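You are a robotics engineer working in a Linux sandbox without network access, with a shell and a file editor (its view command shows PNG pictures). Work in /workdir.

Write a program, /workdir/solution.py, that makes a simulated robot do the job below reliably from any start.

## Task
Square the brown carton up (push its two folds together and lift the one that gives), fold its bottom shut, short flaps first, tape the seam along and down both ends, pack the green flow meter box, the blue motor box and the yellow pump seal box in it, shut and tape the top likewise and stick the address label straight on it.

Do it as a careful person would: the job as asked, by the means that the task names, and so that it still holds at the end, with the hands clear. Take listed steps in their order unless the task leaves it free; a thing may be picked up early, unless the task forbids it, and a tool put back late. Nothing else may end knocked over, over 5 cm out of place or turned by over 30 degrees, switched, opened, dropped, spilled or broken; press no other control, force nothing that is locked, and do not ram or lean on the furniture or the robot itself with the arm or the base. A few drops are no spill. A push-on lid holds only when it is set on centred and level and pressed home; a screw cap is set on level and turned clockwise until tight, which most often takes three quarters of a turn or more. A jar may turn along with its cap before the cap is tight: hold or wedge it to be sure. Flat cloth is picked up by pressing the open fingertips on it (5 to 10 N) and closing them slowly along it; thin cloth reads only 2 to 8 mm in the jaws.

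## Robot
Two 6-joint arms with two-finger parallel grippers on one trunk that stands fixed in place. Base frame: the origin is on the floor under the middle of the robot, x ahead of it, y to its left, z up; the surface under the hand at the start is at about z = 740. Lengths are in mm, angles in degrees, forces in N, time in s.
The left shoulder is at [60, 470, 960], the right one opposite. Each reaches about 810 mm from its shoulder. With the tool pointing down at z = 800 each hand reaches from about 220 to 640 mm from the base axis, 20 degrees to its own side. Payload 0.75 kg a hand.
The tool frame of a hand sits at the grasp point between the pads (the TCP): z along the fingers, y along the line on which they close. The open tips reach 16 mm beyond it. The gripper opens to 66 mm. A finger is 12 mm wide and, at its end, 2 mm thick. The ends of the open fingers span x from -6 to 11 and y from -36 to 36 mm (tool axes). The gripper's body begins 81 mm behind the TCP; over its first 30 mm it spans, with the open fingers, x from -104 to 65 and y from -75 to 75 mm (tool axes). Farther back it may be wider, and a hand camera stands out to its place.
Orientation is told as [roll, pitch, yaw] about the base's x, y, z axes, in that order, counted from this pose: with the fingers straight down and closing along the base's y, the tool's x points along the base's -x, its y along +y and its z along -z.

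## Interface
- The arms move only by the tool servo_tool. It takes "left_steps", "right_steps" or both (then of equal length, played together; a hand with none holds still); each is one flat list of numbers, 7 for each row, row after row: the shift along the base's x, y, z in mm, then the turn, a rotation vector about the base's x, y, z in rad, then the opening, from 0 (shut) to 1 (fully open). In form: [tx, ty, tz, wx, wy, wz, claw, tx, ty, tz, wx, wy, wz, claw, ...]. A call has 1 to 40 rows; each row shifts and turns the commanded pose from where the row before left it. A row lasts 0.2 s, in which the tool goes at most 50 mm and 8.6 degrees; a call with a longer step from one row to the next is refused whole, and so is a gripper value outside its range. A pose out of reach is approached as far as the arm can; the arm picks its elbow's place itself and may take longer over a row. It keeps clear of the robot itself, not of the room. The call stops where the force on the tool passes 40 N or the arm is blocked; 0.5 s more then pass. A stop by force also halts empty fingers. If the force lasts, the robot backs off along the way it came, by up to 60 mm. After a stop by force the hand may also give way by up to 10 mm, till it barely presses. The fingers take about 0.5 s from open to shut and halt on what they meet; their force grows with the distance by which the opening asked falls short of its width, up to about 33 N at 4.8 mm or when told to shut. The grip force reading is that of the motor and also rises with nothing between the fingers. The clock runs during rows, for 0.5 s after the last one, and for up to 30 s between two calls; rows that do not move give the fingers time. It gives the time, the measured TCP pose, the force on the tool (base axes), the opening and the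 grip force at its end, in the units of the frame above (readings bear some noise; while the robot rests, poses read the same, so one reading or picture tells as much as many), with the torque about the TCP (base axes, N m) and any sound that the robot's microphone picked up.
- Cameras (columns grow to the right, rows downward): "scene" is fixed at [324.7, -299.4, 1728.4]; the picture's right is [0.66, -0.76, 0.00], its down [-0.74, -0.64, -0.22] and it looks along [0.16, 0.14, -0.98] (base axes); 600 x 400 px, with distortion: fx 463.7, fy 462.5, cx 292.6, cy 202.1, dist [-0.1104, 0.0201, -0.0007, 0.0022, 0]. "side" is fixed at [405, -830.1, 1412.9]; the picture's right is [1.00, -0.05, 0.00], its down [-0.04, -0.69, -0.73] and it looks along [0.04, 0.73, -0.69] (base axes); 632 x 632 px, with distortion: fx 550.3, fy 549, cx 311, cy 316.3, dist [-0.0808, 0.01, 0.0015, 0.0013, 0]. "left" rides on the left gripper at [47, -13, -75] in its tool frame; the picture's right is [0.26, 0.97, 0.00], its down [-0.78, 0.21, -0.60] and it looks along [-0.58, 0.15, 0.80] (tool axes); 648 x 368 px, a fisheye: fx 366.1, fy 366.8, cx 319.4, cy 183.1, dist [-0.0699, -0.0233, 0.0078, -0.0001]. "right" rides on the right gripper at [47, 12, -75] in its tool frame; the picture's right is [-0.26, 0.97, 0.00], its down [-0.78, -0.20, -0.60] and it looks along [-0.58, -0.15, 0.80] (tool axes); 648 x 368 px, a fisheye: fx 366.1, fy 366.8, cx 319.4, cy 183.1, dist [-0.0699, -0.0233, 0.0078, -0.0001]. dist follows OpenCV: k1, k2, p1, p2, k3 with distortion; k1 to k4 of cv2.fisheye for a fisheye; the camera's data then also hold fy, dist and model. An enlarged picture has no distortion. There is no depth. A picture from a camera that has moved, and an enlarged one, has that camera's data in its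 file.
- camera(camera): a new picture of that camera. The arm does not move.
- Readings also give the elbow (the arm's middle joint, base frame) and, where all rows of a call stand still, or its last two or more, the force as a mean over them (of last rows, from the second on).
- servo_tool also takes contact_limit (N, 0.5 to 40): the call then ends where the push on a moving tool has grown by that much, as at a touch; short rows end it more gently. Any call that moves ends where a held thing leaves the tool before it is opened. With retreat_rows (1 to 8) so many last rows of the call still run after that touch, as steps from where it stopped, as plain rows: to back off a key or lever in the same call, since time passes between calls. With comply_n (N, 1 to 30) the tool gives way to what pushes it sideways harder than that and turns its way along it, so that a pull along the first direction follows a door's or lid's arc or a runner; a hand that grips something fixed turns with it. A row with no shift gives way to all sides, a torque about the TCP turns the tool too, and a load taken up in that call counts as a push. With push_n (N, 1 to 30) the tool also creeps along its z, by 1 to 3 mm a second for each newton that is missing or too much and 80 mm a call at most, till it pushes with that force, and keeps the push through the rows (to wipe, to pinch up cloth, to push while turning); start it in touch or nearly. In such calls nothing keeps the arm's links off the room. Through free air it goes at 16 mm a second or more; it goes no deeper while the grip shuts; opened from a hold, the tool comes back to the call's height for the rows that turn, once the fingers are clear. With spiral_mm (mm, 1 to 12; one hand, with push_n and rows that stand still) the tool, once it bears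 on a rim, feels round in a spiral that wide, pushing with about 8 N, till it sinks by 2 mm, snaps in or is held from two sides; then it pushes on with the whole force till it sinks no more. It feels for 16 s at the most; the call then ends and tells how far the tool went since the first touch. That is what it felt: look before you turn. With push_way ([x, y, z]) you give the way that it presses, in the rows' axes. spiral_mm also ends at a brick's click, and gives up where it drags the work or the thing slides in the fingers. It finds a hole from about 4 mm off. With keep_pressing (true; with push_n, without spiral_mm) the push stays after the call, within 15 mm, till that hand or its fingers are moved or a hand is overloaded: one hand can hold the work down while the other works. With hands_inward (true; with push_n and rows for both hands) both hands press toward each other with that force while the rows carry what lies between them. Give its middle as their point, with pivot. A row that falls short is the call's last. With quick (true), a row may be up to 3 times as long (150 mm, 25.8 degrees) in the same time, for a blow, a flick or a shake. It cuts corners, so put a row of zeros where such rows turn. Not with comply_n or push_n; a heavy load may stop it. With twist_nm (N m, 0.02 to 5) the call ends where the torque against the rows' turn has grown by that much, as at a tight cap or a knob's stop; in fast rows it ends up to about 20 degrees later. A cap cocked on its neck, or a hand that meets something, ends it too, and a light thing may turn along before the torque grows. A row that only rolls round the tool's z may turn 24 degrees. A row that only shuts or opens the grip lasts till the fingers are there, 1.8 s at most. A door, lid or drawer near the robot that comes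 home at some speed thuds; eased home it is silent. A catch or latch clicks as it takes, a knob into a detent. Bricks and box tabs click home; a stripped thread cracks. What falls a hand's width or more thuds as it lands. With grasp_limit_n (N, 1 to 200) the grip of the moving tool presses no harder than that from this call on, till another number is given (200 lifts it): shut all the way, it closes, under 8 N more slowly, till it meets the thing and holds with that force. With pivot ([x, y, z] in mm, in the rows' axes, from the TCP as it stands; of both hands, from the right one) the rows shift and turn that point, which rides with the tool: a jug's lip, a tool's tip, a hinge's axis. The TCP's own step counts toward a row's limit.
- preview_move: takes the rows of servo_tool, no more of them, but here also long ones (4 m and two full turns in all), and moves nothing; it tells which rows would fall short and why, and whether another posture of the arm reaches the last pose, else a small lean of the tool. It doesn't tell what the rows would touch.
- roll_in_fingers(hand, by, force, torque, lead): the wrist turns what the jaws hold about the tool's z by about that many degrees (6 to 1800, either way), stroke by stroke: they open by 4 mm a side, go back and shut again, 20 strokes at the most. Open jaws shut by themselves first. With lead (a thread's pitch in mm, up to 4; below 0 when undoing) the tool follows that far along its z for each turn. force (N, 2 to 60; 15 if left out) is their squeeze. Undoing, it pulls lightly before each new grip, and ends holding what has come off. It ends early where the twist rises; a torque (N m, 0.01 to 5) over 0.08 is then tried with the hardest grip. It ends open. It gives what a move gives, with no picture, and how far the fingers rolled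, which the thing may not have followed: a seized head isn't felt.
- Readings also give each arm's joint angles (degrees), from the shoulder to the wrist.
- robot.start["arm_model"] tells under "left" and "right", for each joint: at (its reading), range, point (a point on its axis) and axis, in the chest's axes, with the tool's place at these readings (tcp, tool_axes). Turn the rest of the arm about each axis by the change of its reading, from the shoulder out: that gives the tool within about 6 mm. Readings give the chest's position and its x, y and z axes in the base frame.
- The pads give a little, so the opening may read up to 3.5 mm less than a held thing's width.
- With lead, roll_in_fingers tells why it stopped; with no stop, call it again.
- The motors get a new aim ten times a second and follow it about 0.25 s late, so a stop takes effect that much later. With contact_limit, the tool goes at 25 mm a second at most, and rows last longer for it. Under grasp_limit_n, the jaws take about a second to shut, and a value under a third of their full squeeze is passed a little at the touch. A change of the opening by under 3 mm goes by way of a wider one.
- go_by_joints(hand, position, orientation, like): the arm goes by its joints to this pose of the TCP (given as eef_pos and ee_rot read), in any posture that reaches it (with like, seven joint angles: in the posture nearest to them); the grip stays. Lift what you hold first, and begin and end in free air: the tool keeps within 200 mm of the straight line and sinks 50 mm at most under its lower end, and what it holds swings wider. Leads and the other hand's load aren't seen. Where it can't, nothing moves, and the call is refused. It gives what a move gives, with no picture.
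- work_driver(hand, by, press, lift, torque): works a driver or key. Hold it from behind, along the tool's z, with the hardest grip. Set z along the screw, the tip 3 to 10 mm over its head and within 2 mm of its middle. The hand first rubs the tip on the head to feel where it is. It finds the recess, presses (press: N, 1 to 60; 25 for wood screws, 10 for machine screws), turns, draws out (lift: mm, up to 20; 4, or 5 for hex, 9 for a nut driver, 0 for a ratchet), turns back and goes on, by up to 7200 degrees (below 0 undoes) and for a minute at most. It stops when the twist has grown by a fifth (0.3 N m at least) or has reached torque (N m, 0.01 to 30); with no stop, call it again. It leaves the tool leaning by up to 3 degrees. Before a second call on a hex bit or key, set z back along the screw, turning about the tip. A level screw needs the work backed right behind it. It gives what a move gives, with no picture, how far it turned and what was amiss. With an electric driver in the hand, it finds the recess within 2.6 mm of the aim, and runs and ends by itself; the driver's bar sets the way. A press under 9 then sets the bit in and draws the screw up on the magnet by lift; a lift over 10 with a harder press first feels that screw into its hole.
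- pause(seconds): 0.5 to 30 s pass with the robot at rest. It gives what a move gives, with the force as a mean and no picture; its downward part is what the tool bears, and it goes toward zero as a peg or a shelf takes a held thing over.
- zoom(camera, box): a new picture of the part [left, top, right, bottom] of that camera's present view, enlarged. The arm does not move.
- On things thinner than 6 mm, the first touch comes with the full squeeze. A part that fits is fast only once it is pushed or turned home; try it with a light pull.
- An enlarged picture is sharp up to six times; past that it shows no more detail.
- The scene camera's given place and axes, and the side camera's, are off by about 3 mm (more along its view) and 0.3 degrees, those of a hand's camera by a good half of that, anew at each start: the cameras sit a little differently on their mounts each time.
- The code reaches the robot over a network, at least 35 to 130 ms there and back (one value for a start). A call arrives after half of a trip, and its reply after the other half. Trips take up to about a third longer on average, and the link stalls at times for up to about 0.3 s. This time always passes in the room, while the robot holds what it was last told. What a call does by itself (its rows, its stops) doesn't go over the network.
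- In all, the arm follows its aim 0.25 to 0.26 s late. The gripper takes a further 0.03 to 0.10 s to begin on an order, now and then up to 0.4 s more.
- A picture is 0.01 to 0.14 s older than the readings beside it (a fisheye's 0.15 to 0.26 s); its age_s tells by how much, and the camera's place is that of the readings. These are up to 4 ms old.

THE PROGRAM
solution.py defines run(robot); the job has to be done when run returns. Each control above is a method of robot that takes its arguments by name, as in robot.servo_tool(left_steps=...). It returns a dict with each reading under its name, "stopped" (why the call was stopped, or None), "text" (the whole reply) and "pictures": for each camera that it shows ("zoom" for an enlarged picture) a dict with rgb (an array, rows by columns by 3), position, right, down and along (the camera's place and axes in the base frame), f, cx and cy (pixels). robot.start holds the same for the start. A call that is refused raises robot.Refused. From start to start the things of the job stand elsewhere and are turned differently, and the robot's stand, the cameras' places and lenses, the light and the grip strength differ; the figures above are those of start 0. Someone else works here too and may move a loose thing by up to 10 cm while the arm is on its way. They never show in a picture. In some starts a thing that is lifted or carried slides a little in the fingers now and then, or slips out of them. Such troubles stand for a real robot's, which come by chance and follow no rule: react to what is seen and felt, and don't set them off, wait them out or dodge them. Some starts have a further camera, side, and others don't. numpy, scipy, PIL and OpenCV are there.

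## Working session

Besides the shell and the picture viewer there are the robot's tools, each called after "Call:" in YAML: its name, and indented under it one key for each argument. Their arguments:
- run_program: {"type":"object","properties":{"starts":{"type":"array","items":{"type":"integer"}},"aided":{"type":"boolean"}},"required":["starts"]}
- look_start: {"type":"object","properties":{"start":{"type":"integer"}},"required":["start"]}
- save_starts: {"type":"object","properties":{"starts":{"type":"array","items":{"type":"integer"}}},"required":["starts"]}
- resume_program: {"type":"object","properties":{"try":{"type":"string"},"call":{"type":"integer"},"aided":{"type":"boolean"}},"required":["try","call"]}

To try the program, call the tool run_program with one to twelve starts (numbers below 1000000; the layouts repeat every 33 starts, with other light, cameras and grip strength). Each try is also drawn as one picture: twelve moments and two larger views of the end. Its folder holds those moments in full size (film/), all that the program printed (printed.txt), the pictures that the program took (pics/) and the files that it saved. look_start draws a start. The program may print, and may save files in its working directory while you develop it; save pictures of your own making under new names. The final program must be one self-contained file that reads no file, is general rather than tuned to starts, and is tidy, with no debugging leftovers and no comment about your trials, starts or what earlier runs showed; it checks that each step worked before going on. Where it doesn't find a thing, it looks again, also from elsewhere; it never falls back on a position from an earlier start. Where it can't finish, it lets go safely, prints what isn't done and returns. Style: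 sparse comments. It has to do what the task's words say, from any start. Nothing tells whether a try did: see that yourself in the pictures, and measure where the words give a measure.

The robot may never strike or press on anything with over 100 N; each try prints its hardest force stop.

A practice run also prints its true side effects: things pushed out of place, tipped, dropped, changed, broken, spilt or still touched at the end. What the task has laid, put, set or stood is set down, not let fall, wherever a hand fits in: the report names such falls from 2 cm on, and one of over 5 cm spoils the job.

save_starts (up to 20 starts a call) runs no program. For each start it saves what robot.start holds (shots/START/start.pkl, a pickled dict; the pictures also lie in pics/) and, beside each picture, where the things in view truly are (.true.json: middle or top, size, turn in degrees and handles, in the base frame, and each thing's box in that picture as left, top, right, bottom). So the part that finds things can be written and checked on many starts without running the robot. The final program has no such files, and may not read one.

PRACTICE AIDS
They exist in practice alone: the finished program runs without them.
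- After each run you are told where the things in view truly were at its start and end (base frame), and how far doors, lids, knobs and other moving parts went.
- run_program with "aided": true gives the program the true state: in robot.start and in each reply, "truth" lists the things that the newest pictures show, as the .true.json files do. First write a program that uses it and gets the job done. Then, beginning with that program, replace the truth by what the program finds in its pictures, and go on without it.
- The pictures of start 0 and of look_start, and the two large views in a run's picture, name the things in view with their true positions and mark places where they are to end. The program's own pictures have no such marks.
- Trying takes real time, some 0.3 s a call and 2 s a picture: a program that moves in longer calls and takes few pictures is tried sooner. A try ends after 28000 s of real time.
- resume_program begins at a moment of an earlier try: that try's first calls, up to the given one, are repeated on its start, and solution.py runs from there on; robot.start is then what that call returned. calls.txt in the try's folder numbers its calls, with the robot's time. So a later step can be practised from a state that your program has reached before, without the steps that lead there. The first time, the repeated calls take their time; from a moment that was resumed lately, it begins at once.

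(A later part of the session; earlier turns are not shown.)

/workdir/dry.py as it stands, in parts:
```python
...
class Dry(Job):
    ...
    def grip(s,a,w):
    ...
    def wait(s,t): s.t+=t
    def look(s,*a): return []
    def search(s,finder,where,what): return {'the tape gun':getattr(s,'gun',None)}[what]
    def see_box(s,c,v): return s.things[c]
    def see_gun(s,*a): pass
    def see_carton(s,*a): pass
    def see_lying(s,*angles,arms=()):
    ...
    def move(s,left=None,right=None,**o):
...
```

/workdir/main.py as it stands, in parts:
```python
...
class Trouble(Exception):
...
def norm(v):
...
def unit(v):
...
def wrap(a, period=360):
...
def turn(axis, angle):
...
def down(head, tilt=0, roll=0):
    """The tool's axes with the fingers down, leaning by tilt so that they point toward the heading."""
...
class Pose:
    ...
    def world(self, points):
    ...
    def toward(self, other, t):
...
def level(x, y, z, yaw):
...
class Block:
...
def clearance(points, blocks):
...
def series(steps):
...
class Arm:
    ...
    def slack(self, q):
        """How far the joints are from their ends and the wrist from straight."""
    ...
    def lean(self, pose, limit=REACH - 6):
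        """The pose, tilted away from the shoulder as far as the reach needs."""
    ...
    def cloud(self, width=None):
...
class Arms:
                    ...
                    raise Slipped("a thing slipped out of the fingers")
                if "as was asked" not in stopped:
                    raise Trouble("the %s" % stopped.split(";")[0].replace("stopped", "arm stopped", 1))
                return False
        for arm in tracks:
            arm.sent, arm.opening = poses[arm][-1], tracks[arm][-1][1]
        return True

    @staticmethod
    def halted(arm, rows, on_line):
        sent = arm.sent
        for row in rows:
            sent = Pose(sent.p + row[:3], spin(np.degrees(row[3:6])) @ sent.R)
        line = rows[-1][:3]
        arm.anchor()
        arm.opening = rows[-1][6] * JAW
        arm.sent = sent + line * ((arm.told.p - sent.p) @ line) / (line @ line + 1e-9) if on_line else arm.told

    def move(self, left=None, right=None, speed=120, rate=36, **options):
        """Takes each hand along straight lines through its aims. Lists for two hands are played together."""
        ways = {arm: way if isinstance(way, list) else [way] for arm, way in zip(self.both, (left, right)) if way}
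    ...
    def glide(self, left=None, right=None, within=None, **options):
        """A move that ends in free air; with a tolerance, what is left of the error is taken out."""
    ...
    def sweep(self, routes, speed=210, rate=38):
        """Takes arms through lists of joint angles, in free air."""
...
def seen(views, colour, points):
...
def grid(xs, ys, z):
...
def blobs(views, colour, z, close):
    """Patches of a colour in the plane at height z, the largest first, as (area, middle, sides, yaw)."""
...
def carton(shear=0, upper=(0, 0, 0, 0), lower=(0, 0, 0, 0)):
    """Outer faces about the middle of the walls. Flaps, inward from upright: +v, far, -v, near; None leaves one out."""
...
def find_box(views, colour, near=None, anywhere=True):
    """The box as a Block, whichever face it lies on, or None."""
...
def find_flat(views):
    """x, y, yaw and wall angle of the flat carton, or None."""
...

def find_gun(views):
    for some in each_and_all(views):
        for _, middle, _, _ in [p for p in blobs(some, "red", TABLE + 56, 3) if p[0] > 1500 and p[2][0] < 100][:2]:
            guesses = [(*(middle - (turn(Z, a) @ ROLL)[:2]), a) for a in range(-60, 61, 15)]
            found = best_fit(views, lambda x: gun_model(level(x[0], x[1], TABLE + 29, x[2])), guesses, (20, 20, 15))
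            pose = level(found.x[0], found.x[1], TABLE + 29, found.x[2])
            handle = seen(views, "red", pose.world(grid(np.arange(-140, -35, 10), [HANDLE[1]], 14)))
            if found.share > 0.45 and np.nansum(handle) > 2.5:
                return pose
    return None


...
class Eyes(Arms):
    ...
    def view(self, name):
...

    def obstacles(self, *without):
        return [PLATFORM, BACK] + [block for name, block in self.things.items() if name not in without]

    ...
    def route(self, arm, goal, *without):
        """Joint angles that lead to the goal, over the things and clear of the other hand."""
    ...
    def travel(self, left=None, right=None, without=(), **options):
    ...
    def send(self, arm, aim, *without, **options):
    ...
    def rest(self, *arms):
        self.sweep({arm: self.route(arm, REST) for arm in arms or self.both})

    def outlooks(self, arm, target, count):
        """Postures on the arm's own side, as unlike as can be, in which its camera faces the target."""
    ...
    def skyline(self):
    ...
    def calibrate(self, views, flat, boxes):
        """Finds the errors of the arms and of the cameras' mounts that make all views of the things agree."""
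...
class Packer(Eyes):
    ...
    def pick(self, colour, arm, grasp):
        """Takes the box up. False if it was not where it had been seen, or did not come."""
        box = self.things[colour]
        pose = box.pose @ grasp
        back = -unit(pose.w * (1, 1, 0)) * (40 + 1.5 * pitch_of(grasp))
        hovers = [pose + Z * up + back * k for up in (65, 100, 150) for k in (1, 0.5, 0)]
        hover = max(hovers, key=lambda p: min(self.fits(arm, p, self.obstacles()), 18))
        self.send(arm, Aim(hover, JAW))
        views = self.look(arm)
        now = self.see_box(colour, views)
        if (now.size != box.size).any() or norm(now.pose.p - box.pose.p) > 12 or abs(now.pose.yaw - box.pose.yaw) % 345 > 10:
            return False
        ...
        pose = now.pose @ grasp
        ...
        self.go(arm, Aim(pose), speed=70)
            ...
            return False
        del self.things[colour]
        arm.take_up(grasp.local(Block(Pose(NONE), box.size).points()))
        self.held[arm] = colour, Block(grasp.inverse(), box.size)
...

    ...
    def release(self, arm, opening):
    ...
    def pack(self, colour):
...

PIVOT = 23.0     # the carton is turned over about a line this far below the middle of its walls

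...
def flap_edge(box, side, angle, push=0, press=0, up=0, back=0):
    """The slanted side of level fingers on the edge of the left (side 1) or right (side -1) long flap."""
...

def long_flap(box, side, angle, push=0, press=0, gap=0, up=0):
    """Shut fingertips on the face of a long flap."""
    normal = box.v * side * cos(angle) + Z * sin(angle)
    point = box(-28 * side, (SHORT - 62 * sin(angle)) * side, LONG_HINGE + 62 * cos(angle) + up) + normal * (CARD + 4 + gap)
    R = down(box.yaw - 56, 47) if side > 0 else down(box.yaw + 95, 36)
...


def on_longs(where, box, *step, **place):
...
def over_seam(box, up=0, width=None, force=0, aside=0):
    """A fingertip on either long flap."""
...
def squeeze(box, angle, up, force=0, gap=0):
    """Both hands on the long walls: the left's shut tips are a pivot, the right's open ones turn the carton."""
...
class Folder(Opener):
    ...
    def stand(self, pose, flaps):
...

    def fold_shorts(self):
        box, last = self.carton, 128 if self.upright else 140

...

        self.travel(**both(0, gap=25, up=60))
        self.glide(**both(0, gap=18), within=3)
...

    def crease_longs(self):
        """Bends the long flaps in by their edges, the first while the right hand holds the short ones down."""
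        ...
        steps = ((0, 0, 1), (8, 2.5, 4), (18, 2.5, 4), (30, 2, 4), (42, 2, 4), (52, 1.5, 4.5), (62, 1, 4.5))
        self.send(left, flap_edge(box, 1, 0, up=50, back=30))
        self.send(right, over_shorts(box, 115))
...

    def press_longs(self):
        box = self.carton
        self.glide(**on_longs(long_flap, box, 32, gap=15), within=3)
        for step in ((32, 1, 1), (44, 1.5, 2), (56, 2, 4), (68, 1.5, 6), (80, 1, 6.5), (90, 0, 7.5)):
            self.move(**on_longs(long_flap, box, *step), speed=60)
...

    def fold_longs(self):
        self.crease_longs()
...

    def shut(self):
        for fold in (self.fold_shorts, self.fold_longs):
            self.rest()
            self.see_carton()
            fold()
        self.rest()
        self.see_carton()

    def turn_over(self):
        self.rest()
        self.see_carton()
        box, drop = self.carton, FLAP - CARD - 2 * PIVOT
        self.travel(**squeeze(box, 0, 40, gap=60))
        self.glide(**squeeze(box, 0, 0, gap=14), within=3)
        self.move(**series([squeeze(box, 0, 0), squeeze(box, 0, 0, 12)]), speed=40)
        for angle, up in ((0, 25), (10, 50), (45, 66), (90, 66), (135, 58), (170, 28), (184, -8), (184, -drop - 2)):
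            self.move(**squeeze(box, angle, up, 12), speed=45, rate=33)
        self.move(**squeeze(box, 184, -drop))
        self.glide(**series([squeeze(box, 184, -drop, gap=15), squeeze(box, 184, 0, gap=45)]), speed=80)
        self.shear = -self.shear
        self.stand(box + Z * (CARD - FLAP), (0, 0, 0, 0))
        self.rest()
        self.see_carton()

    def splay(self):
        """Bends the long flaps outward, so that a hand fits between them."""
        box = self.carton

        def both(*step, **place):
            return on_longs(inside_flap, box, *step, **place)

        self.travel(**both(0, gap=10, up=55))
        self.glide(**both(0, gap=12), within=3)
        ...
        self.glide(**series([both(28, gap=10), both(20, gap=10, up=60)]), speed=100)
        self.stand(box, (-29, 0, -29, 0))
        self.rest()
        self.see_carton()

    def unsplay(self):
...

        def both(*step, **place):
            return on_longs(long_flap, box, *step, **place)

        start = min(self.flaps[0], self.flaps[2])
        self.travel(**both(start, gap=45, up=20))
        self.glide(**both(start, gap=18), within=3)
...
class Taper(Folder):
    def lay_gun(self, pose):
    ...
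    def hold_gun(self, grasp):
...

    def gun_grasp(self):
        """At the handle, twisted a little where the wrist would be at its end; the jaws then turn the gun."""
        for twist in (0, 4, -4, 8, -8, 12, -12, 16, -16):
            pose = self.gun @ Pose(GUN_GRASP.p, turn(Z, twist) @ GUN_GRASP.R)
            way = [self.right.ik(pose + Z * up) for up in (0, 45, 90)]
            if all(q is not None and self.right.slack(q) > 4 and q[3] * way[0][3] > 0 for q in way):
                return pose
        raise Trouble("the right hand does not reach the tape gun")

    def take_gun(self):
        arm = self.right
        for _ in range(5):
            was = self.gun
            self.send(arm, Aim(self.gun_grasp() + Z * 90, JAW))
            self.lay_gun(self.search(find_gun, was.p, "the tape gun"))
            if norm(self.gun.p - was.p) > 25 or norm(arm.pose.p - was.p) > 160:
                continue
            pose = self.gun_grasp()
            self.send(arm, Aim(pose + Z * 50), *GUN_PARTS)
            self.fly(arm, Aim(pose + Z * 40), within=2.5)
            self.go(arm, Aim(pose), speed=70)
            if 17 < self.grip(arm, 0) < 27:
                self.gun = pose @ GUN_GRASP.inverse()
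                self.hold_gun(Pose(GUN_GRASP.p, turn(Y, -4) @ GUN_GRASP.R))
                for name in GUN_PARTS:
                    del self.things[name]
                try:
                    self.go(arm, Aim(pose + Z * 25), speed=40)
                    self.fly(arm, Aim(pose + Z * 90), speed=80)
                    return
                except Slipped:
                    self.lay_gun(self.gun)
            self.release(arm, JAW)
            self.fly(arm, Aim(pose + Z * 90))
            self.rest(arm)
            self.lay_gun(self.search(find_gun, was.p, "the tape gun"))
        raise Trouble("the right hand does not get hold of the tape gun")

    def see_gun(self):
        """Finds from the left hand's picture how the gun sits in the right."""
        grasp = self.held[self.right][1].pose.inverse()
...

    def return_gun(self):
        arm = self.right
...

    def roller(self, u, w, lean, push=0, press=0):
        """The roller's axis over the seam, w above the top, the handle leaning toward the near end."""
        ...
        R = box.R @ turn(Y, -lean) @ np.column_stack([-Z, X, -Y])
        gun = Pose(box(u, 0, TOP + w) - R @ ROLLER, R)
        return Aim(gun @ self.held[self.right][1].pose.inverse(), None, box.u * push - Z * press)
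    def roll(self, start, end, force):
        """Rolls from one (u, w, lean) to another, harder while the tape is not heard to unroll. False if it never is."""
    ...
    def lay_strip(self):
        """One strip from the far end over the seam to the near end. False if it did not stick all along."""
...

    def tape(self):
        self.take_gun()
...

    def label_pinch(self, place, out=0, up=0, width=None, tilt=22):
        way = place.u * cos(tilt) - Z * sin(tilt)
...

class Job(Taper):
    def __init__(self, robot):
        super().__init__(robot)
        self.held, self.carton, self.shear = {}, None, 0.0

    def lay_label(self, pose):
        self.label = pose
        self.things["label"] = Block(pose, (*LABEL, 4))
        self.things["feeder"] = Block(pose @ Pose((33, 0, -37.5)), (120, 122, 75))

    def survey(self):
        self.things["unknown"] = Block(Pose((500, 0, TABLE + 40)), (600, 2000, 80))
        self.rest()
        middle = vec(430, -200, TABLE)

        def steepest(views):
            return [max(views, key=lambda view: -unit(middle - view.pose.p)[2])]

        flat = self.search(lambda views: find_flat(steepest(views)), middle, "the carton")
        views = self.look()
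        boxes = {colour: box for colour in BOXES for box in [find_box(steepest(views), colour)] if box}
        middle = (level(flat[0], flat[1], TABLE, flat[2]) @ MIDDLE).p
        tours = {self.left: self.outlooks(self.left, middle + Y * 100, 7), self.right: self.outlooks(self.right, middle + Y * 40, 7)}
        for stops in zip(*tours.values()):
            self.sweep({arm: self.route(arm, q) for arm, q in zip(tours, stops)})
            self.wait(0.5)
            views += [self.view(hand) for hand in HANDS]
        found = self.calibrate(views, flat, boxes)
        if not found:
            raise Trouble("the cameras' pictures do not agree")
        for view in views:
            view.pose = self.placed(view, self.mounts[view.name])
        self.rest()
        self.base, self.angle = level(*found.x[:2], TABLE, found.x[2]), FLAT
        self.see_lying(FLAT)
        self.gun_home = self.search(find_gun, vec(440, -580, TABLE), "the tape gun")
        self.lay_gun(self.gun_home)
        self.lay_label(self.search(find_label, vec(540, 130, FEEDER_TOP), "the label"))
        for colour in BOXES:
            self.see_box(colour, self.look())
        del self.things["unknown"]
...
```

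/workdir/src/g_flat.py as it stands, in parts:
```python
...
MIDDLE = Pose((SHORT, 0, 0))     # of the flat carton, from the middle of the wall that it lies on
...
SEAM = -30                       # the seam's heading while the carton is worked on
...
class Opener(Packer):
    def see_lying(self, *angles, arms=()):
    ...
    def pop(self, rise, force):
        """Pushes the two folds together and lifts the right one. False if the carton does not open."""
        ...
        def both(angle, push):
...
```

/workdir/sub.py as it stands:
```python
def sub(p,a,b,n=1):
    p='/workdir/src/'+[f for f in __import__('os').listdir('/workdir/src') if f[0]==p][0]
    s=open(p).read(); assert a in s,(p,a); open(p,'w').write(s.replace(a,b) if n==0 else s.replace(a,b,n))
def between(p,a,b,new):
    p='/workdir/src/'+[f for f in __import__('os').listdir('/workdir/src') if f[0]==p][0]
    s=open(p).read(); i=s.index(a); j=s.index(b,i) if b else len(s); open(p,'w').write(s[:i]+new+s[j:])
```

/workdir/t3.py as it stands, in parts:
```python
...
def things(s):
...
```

View /workdir/runs/076_start3/film.png

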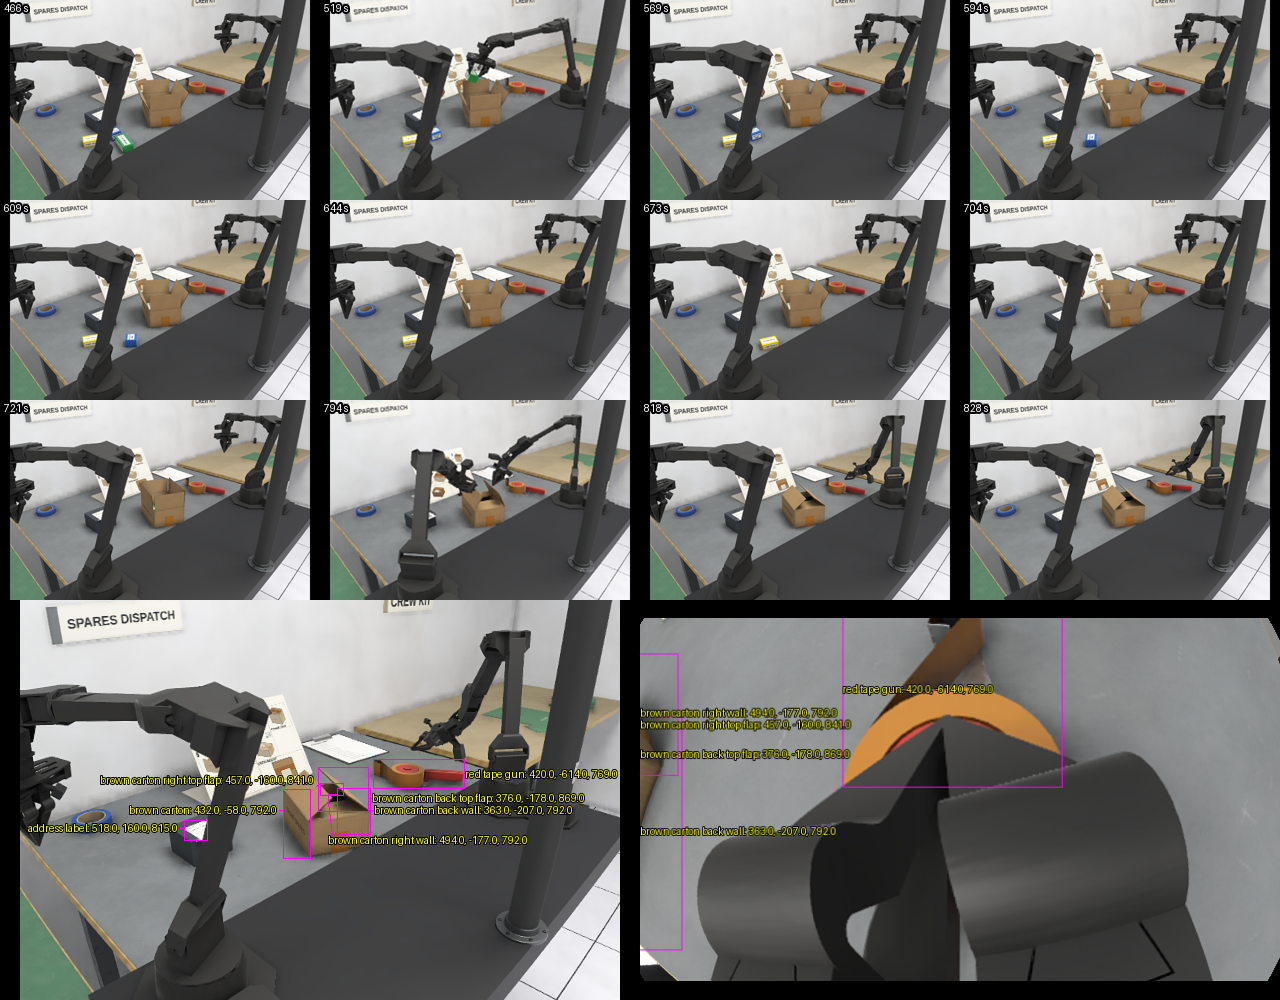

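```bash
cd /workdir
python3 - <<'E'
from sub import *
# ---- gun
between('i','    def gun_grasp','    def see_gun','''    def gun_grasp(self):
        """At the handle, twisted a little where the wrist would be at its end; the jaws then turn the gun."""
        blocks = self.obstacles(*GUN_PARTS)[2:]
        for twist in (0, 4, -4, 8, -8, 12, -12, 16, -16):
            pose = self.gun @ Pose(GUN_GRASP.p, turn(Z, twist) @ GUN_GRASP.R)
            way = [self.right.ik(pose + Z * up) for up in (0, 45, 90)]
            if all(q is not None and self.right.slack(q) > 4 and q[3] * way[0][3] > 0 for q in way):
                return pose if clearance(pose.world(self.right.cloud(JAW)), blocks + [PLATFORM]) > 3 else None
        return None

    def find_gun(self):
        self.lay_gun(self.search(find_gun, self.gun.p, "the tape gun"))

    def slide_gun(self, place):
        """Takes the lying gun by its handle from above and slides it to the place."""
        arm, blocks = self.right, self.obstacles(*GUN_PARTS)
        poses = [self.gun.toward(place, t) for t in np.linspace(0, 1, 7)]
        ways = [list(itertools.takewhile(lambda p: min(self.fits(arm, p + Z * up, blocks) for up in (0, 60)) > 3,
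                                         [pose @ Pose((x, HANDLE[1], 2), down(head, tilt, roll)) for pose in poses]))
                for x in (-60, -100) for head, tilt in ((0, 5), (0, 25), (180, 15)) for roll in (0, 180)]
        way = max(ways, key=len)
        if len(way) < 2:
            raise Trouble("the right hand does not reach the tape gun")
        self.send(arm, Aim(way[0] + Z * 60, JAW))
        self.fly(arm, Aim(way[0] + Z * 40), within=3)
        self.go(arm, Aim(way[0]), speed=70)
        if self.grip(arm, 0) > 15:
            self.go(arm, [Aim(pose + Z * 2) for pose in way], speed=80)
        self.grip(arm, JAW)
        self.fly(arm, Aim(arm.goal + Z * 60))
        self.lay_gun(poses[len(way) - 1])
        self.rest(arm)
        self.find_gun()

    def take_gun(self):
        arm = self.right
        self.find_gun()
        for _ in range(5):
            was, pose = self.gun, self.gun_grasp()
            if pose is None:
                self.gun_home = self.gun_home or was
                self.slide_gun(level(*self.gun_home.p, np.clip(self.gun_home.yaw, -10, 15)))
                continue
            self.send(arm, Aim(pose + Z * 90, JAW))
            self.find_gun()
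            pose = self.gun_grasp()
            if pose is None or norm(self.gun.p - was.p) > 25 or norm(arm.pose.p - was.p) > 160:
                continue
            self.gun_home = self.gun_home or self.gun
            self.send(arm, Aim(pose + Z * 50), *GUN_PARTS)
            self.fly(arm, Aim(pose + Z * 40), within=2.5)
            self.go(arm, Aim(pose), speed=70)
            if 17 < self.grip(arm, 0) < 27:
                self.hold_gun(Pose(GUN_GRASP.p, turn(Y, -4) @ GUN_GRASP.R))
                for name in GUN_PARTS:
                    del self.things[name]
                self.fly(arm, [Aim(pose + Z * 8), Aim(pose + Z * 16), Aim(pose + Z * 90)], speed=80)
                return
            self.grip(arm, JAW)
            self.fly(arm, Aim(pose + Z * 90))
            self.rest(arm)
            self.find_gun()
        raise Trouble("the right hand does not get hold of the tape gun")

''')
sub('i','def return_gun','def put_gun')
between('i','    def tape(self)','    def label_pinch','''    def taped(self):
        """Whether tape shows on both sides of the seam from end to end."""
        points = self.carton.world(grid(np.arange(-100, 101, 4), (-7, 7), TOP))
        shown = seen(self.steepest(self.look()), "tape", points)
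        return np.isfinite(shown).mean() > 0.8 and (shown < 0.4).sum(0).max() <= 3

    def tape(self):
        if self.right not in self.held:
            self.shut()
            self.take_gun()
        for last in (False, False, True):
            stuck = self.lay_strip()
            self.rest(self.left)
            self.send(self.right, self.roller(0, 130, 20, aside=-200), speed=170)
            self.see_carton()
            if (stuck or last) and self.taped():
                return
        raise Trouble("the tape does not hold the flaps")

    def return_gun(self):
        for _ in range(4):
            if self.right in self.held:
                self.put_gun()
            self.rest()
            self.find_gun()
            if norm(self.gun.p - self.gun_home.p) < 22 and abs(wrap(self.gun.yaw - self.gun_home.yaw)) < 12:
                self.gun_home = None
                return
            self.slide_gun(self.gun_home)
        raise Trouble("the tape gun does not get back to its place")

''')
sub('i','def roller(self, u, w, lean, push=0, press=0):','def roller(self, u, w, lean, push=0, press=0, aside=0):')
sub('i','box(u, 0, TOP + w)','box(u, aside, TOP + w)')
sub('i','''        self.see_carton()
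        box = self.carton
        self.send(left, over_seam(box, 75, JAW, aside=15))
''','''        box = self.carton
        self.approach(left=over_seam(box, 75, JAW, aside=15))
''')
sub('d','for a in range(-60, 61, 15)]','for a in range(-180, 180, 15)]')

# ---- flaps
sub('h','def long_flap(box, side, angle, push=0, press=0, gap=0, up=0):','def long_flap(box, side, angle, push=0, press=0, gap=0, up=0, along=28):')
sub('h','point = box(-28 * side,','point = box(-along * side,')
sub('h','''            return on_longs(long_flap, box, *step, **place)
''','''            return on_longs(long_flap, box, *step, along=0, **place)
''')
between('h','    def see_carton','    def fold_shorts','''    def fit_carton(self, views, upright):
        """The best fit of the standing carton: where and as it was, else with other flaps, else in another place."""
        lower, height = ((90,) * 4, TABLE + TOP) if upright else ((0,) * 4, TABLE + LONG_HINGE + FLAP)

        def model(x):
            return [(level(x[0], x[1], height, x[2]).world(carton(x[3], x[4:], lower)), "brown")]

        def best(*guesses):
            fits = [fit(views, model, guess, (20, 20, 8, 2, 4, 4, 4, 4), (40, 28, 18, 12, 7, 4, 4)) for guess in guesses]
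            return max([found._replace(share=found.share + 0.03)] * bool(found) + fits, key=lambda f: f.share)

        found = None
        found = best((*self.carton.p[:2], self.carton.yaw, self.shear, *self.flaps))
        if found.share < 0.6:
            found = best(*[(*place, self.shear, *self.flaps) for place in brown_places(views, height + 40, self.carton.yaw)])
        for flaps, angles in (([4, 6], LONG_RESTS), ([4], LONG_RESTS), ([6], LONG_RESTS), ([5], (0, 80)), ([7], (0, 80))):
            if found.share < 0.82:
                found = best(*[np.where(np.isin(range(8), flaps), angle, found.x) for angle in angles])
        return found, level(*found.x[:2], height, wrap(found.x[2] - SEAM, 180) + SEAM)

    def see_carton(self, either=False):
        """Looks at the standing carton; either allows that it is the other way up."""
        def finder(views):
            fits = [self.fit_carton(views, upright) for upright in (self.upright, not self.upright)[:1 + either]]
            found, pose = max(fits, key=lambda f: f[0].share)
            return (found.x, pose) if found.share > 0.66 and found.length > 300 else None

        x, pose = self.search(finder, self.carton.p, "the carton")
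        self.shear = x[3]
        self.stand(pose, np.roll(x[4:], 2 * (abs(wrap(pose.yaw - x[2])) > 90)))

    def approach(self, **aims):
        """Takes the hands to the carton, and makes sure that it is still there."""
        self.travel(**aims)
        found, pose = self.fit_carton(self.look(), self.upright)
        if found.length > 200 and (found.share < 0.5 or norm(pose.p - self.carton.p) > 14):
            raise Trouble("the carton has moved")

    def settle(self):
        """Looks at the carton with the hands at rest, and takes it to the work place if it has strayed."""
        for _ in range(3):
            self.rest()
            self.see_carton()
            box, up = self.carton, 2 * PIVOT * self.upright
            goal = Pose((*self.work.p[:2], box.p[2]), self.work.R)
            if norm(box.p - goal.p) < 22 and abs(box.yaw - goal.yaw) < 9:
                return
            self.approach(**squeeze(box, 184, up + 40, gap=60))
            self.glide(**squeeze(box, 184, up, gap=14), within=3)
            self.move(**series([squeeze(box, 184, up), squeeze(box, 184, up, 11)]), speed=40)
            lift = 4 if self.upright else 18
            self.move(**series([squeeze(box.toward(goal, t), 184, up + lift, 11) for t in np.linspace(0, 1, 4)]), speed=35)
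            self.move(**series([squeeze(goal, 184, up - 2, 11), squeeze(goal, 184, up)]), speed=40)
            self.glide(**series([squeeze(goal, 184, up, gap=15), squeeze(goal, 184, up + 30, gap=45)]), speed=80)
            self.stand(goal, self.flaps)
        raise Trouble("the carton does not stay at the work place")

''')
sub('h','self.travel(**both(0, gap=25, up=60))','self.approach(**both(0, gap=25, up=60))')
sub('h','self.send(left, flap_edge(box, 1, 0, up=50, back=30))','self.approach(left=flap_edge(box, 1, 0, up=50, back=30))')
sub('h','self.travel(**both(0, gap=10, up=55))','self.approach(**both(0, gap=10, up=55))')
sub('h','self.travel(**both(start, gap=45, up=20))','self.approach(**both(start, gap=45, up=20))')
sub('h','self.travel(**squeeze(box, 0, 40, gap=60))','self.approach(**squeeze(box, 0, 40, gap=60))')
between('h','    def fold_longs','        box, drop','''    def shut(self):
        """Folds the short flaps, then the long ones, from whatever state they are in."""
        for _ in range(7):
            self.settle()
            longs, shorts = self.flaps[::2], self.flaps[1::2]
            if min(longs) > 42:
                return
            if min(longs) < -14:
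                self.unsplay()
            elif min(shorts) < 50 and max(longs) < 16:
                self.fold_shorts()
            elif min(longs) < 20:
                self.crease_longs()
                self.press_longs()
            else:
                self.approach(**on_longs(long_flap, self.carton, 30, gap=45, up=25))
                self.press_longs()
        raise Trouble("the flaps do not stay folded")

    def turn_over(self):
        self.see_carton(either=True)
        if not self.upright:
            self.settle()
            self.roll_over()
            self.rest()
            self.see_carton(either=True)
        if not self.upright:
            raise Trouble("the carton did not turn over")

    def roll_over(self):
''')
sub('h','''        self.stand(box + Z * (CARD - FLAP), (0, 0, 0, 0))
        self.rest()
        self.see_carton()
''','''        self.stand(box + Z * (CARD - FLAP), (0, 0, 0, 0))
''')
sub('h','''        self.stand(box, (-29, 0, -29, 0))
        self.rest()
        self.see_carton()
''','''        self.stand(box, (-28, 0, -28, 0))
''')
sub('h','PIVOT = 23.0 ','LONG_RESTS = (-28, 0, 30, 52, 90)\nPIVOT = 23.0 ')
sub('d','def find_gun','''def brown_places(views, z, yaw):
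    """Guesses of x, y and yaw from the large brown patches in each picture."""
    return [(*middle, yaw + d) for view in views for area, middle, _, _ in blobs([view], "brown", z, 3)[:1]
            for d in (0, -25, 25, -55, 55, 90) if area > 15000]


def find_gun''')
sub('e','    def obstacles','''    @staticmethod
    def steepest(views):
        return [max(views, key=lambda view: unit(view.pose.p - (430, -200, TABLE))[2])]

    def obstacles''')
sub('e','''        self.sweep({arm: self.route(arm, REST) for arm in arms or self.both})''','''        routes = {arm: self.route(arm, REST) for arm in arms or self.both if np.abs(arm.joints - REST).max() > 4}
        if routes:
            self.sweep(routes)''')
between('j','class Job',None,'''class Job(Taper):
    def __init__(self, robot):
        super().__init__(robot)
        self.held, self.carton, self.shear, self.gun_home = {}, None, 0.0, None

    def lay_label(self, pose):
        self.label = pose
        self.things["label"] = Block(pose, (*LABEL, 4))
        self.things["feeder"] = Block(pose @ Pose((33, 0, -37.5)), (120, 122, 75))

    def survey(self):
        self.things["unknown"] = Block(Pose((500, 0, TABLE + 40)), (600, 2000, 80))
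        self.rest()
        flat = self.search(lambda views: find_flat(self.steepest(views)), vec(430, -200, TABLE), "the carton")
        views = self.look()
        boxes = {colour: box for colour in BOXES for box in [find_box(self.steepest(views), colour)] if box}
        middle = (level(flat[0], flat[1], TABLE, flat[2]) @ MIDDLE).p
        tours = {arm: self.outlooks(arm, middle + Y * (70 - 30 * arm.side), 7) for arm in self.both}
        for stops in zip(*tours.values()):
            self.sweep({arm: self.route(arm, q) for arm, q in zip(tours, stops)})
            self.wait(0.5)
            views += [self.view(hand) for hand in HANDS]
        self.rest()
        now = self.search(lambda some: find_flat(self.steepest(some)), middle, "the carton")
        again = self.steepest(self.look())
        if norm(now[:2] - flat[:2]) > 8 or not all(find_box(again, c, box, False) for c, box in boxes.items()):
            raise Trouble("something has moved")
        found = self.calibrate(views, flat, boxes)
        if not found:
            raise Trouble("the cameras' pictures do not agree")
        self.base, self.angle = level(*found.x[:2], TABLE, found.x[2]), FLAT
        self.see_lying(FLAT)
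        self.lay_gun(self.search(find_gun, vec(440, -580, TABLE), "the tape gun"))
        self.lay_label(self.search(find_label, vec(540, 130, FEEDER_TOP), "the label"))
        views = self.look()
        for colour in BOXES:
            self.see_box(colour, views)
        del self.things["unknown"]

    def pack_all(self):
        self.settle()
        for _ in range(3):
            if max(self.flaps[::2]) > -18:
                self.splay()
                self.settle()
        for colour in SLOTS:
            self.pack(colour)

    def recover(self):
        """Takes the hands back from wherever they stopped, and sets down what they hold."""
        for arm in self.both:
            name = self.held.get(arm, ("",))[0]
            if name == "carton" and arm.width > 0.5:
                self.go(arm, Aim(arm.pose - Z * 25, None, -Z * 2), speed=40)
            if name == "carton" or name and name != "label" and arm.width < 8:
                self.release(arm, 40)
                if name == "gun":
                    self.lay_gun(level(*arm.pose.p[:2], TABLE + 29, 0))
        for arm in self.both:
            if arm.pose.p[2] < self.skyline() + 40 and np.abs(arm.joints - REST).max() > 4:
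                back = arm.lean(arm.pose @ Pose(-Z * 30) + Z * 15)
                self.fly(arm, [Aim(back), Aim(arm.lean(back + Z * 80))], speed=80)
        for arm, (name, _) in list(self.held.items()):
            if name == "gun":
                self.rest(self.left)
                self.put_gun()
            elif name in BOXES:
                self.put(arm, self.origin, JAW)
        self.rest()

    def attempt(self, step):
        """Runs the step, and again after a trouble. Gives the last trouble, or None."""
        for _ in range(5):
            try:
                return step()
            except (Trouble, self.robot.Refused) as error:
                trouble = error
            for _ in range(2):
                try:
                    self.recover()
                    break
                except (Trouble, self.robot.Refused):
                    pass
        return trouble

    def steps(self):
        return [("finding the things", self.survey), ("squaring the carton", self.square_up),
                ("standing it up", self.stand_up), ("shutting the bottom", self.shut), ("taping the bottom", self.tape),
                ("putting the tape gun down", self.return_gun), ("turning the carton over", self.turn_over),
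                ("packing", self.pack_all), ("shutting the top", self.shut), ("taping the top", self.tape),
                ("putting the tape gun back", self.return_gun), ("sticking the label on", self.stick_label)]


def run(robot):
    job = Job(robot)
    steps = job.steps()
    for i, (_, step) in enumerate(steps):
        trouble = job.attempt(step)
        if trouble:
            print("Stopped because %s. Not done: %s." % (trouble, ", ".join(name for name, _ in steps[i:])))
            return
''')
sub('f','''        del self.things[colour]
        arm.take_up''','''        self.origin = self.things.pop(colour).pose
        arm.take_up''')
E
grep -n "def square_up" -A16 src/g_flat.py | head -3
```

```text
217:    def square_up(self):
218-        for rise, force in ((0, 15), (-1.5, 19), (1.5, 19), (0, 21)):
219-            if self.angle > 9 or self.pop(rise, force):
```

```bash
cd /workdir && ls && wc -l src/*.py && cat mk && cat devsol.py
```

```text
__pycache__
chk.py
dev.py
devsol.py
dry.py
eng.py
ex.py
exp_grip.py
exp_gun.py
exp_long.py
exp_overbend.py
exp_pop.py
exp_pop2.py
fitk.py
lay.pkl
lib.py
log.pkl
main.py
mk
mklay.py
pics
py
rl
runs
sh.py
shots
solution.py
src
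st
start0
stats.py
stop.txt
sub.py
t1.py
t10.py
t11.py
t12.py
t13.py
t14.py
t15.py
t16.py
t17.py
t18.py
t19.py
t2.py
t20.py
t21.py
t3.py
t4.py
t5.py
t6.py
t7.py
t8.py
t9.py
tab.py
v
  158 src/a_geometry.py
  259 src/b_arms.py
  176 src/c_sight.py
  141 src/d_things.py
  164 src/e_eyes.py
  251 src/f_boxes.py
  252 src/g_flat.py
  247 src/h_flaps.py
  208 src/i_tape.py
  104 src/j_job.py
 1960 total
#!/bin/bash
cd /workdir; cat src/*.py > main.py; python3 -m pyflakes main.py 2>/dev/null || python3 -c "import ast;ast.parse(open('main.py').read())"
import sys; sys.path.insert(0,'/workdir')
from dev import *
STOP=open('/workdir/stop.txt').read().strip()
class D(DevMixin,Job):
    def a(s): s.rest(); s.see_carton(); s.fold_shorts(); s.rest()
    def b(s): s.see_carton(); s.fold_longs(); s.rest(); s.see_carton(); s.need_shut()
    def need_shut(s):
        T=s.robot.fresh; e='top' if s.upright else 'bottom'; a=[T[k+' '+e+' flap']['now'] for k in('front','back') if k+' '+e+' flap' in T]
        log('FLAPS',I(s.flaps),'true',a)
        if a and min(a)<40: raise Trouble('not shut')
    def steps(s):
        return [('survey',s.survey),('room',s.line_up),('square',s.square_up),('stand',s.stand_up),('shorts1',s.a),('shut1',s.b),('tape1',s.tape),('flip',s.turn_over),
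                ('splay',s.splay),*[(c,lambda c=c:s.pack(c)) for c in SLOTS],('unsplay',lambda:(s.see_carton(),s.unsplay())),('shorts2',s.a),('shut2',s.b),('tape2',s.tape),('label',s.stick_label)]
def run(robot):
    s,name=D.begin(robot); S=s.steps(); N=[n for n,_ in S]
    for n,f in S[N.index(name)+1 if name else 0:]:
        try: f()
        except Exception as e:
            tb=traceback.format_exc(); log(tb); print(n,repr(e)[:200],[f.lineno for f in traceback.extract_tb(e.__traceback__)][1:4]); s.look(); return
        s.mark(n)
        if n==STOP: return
```

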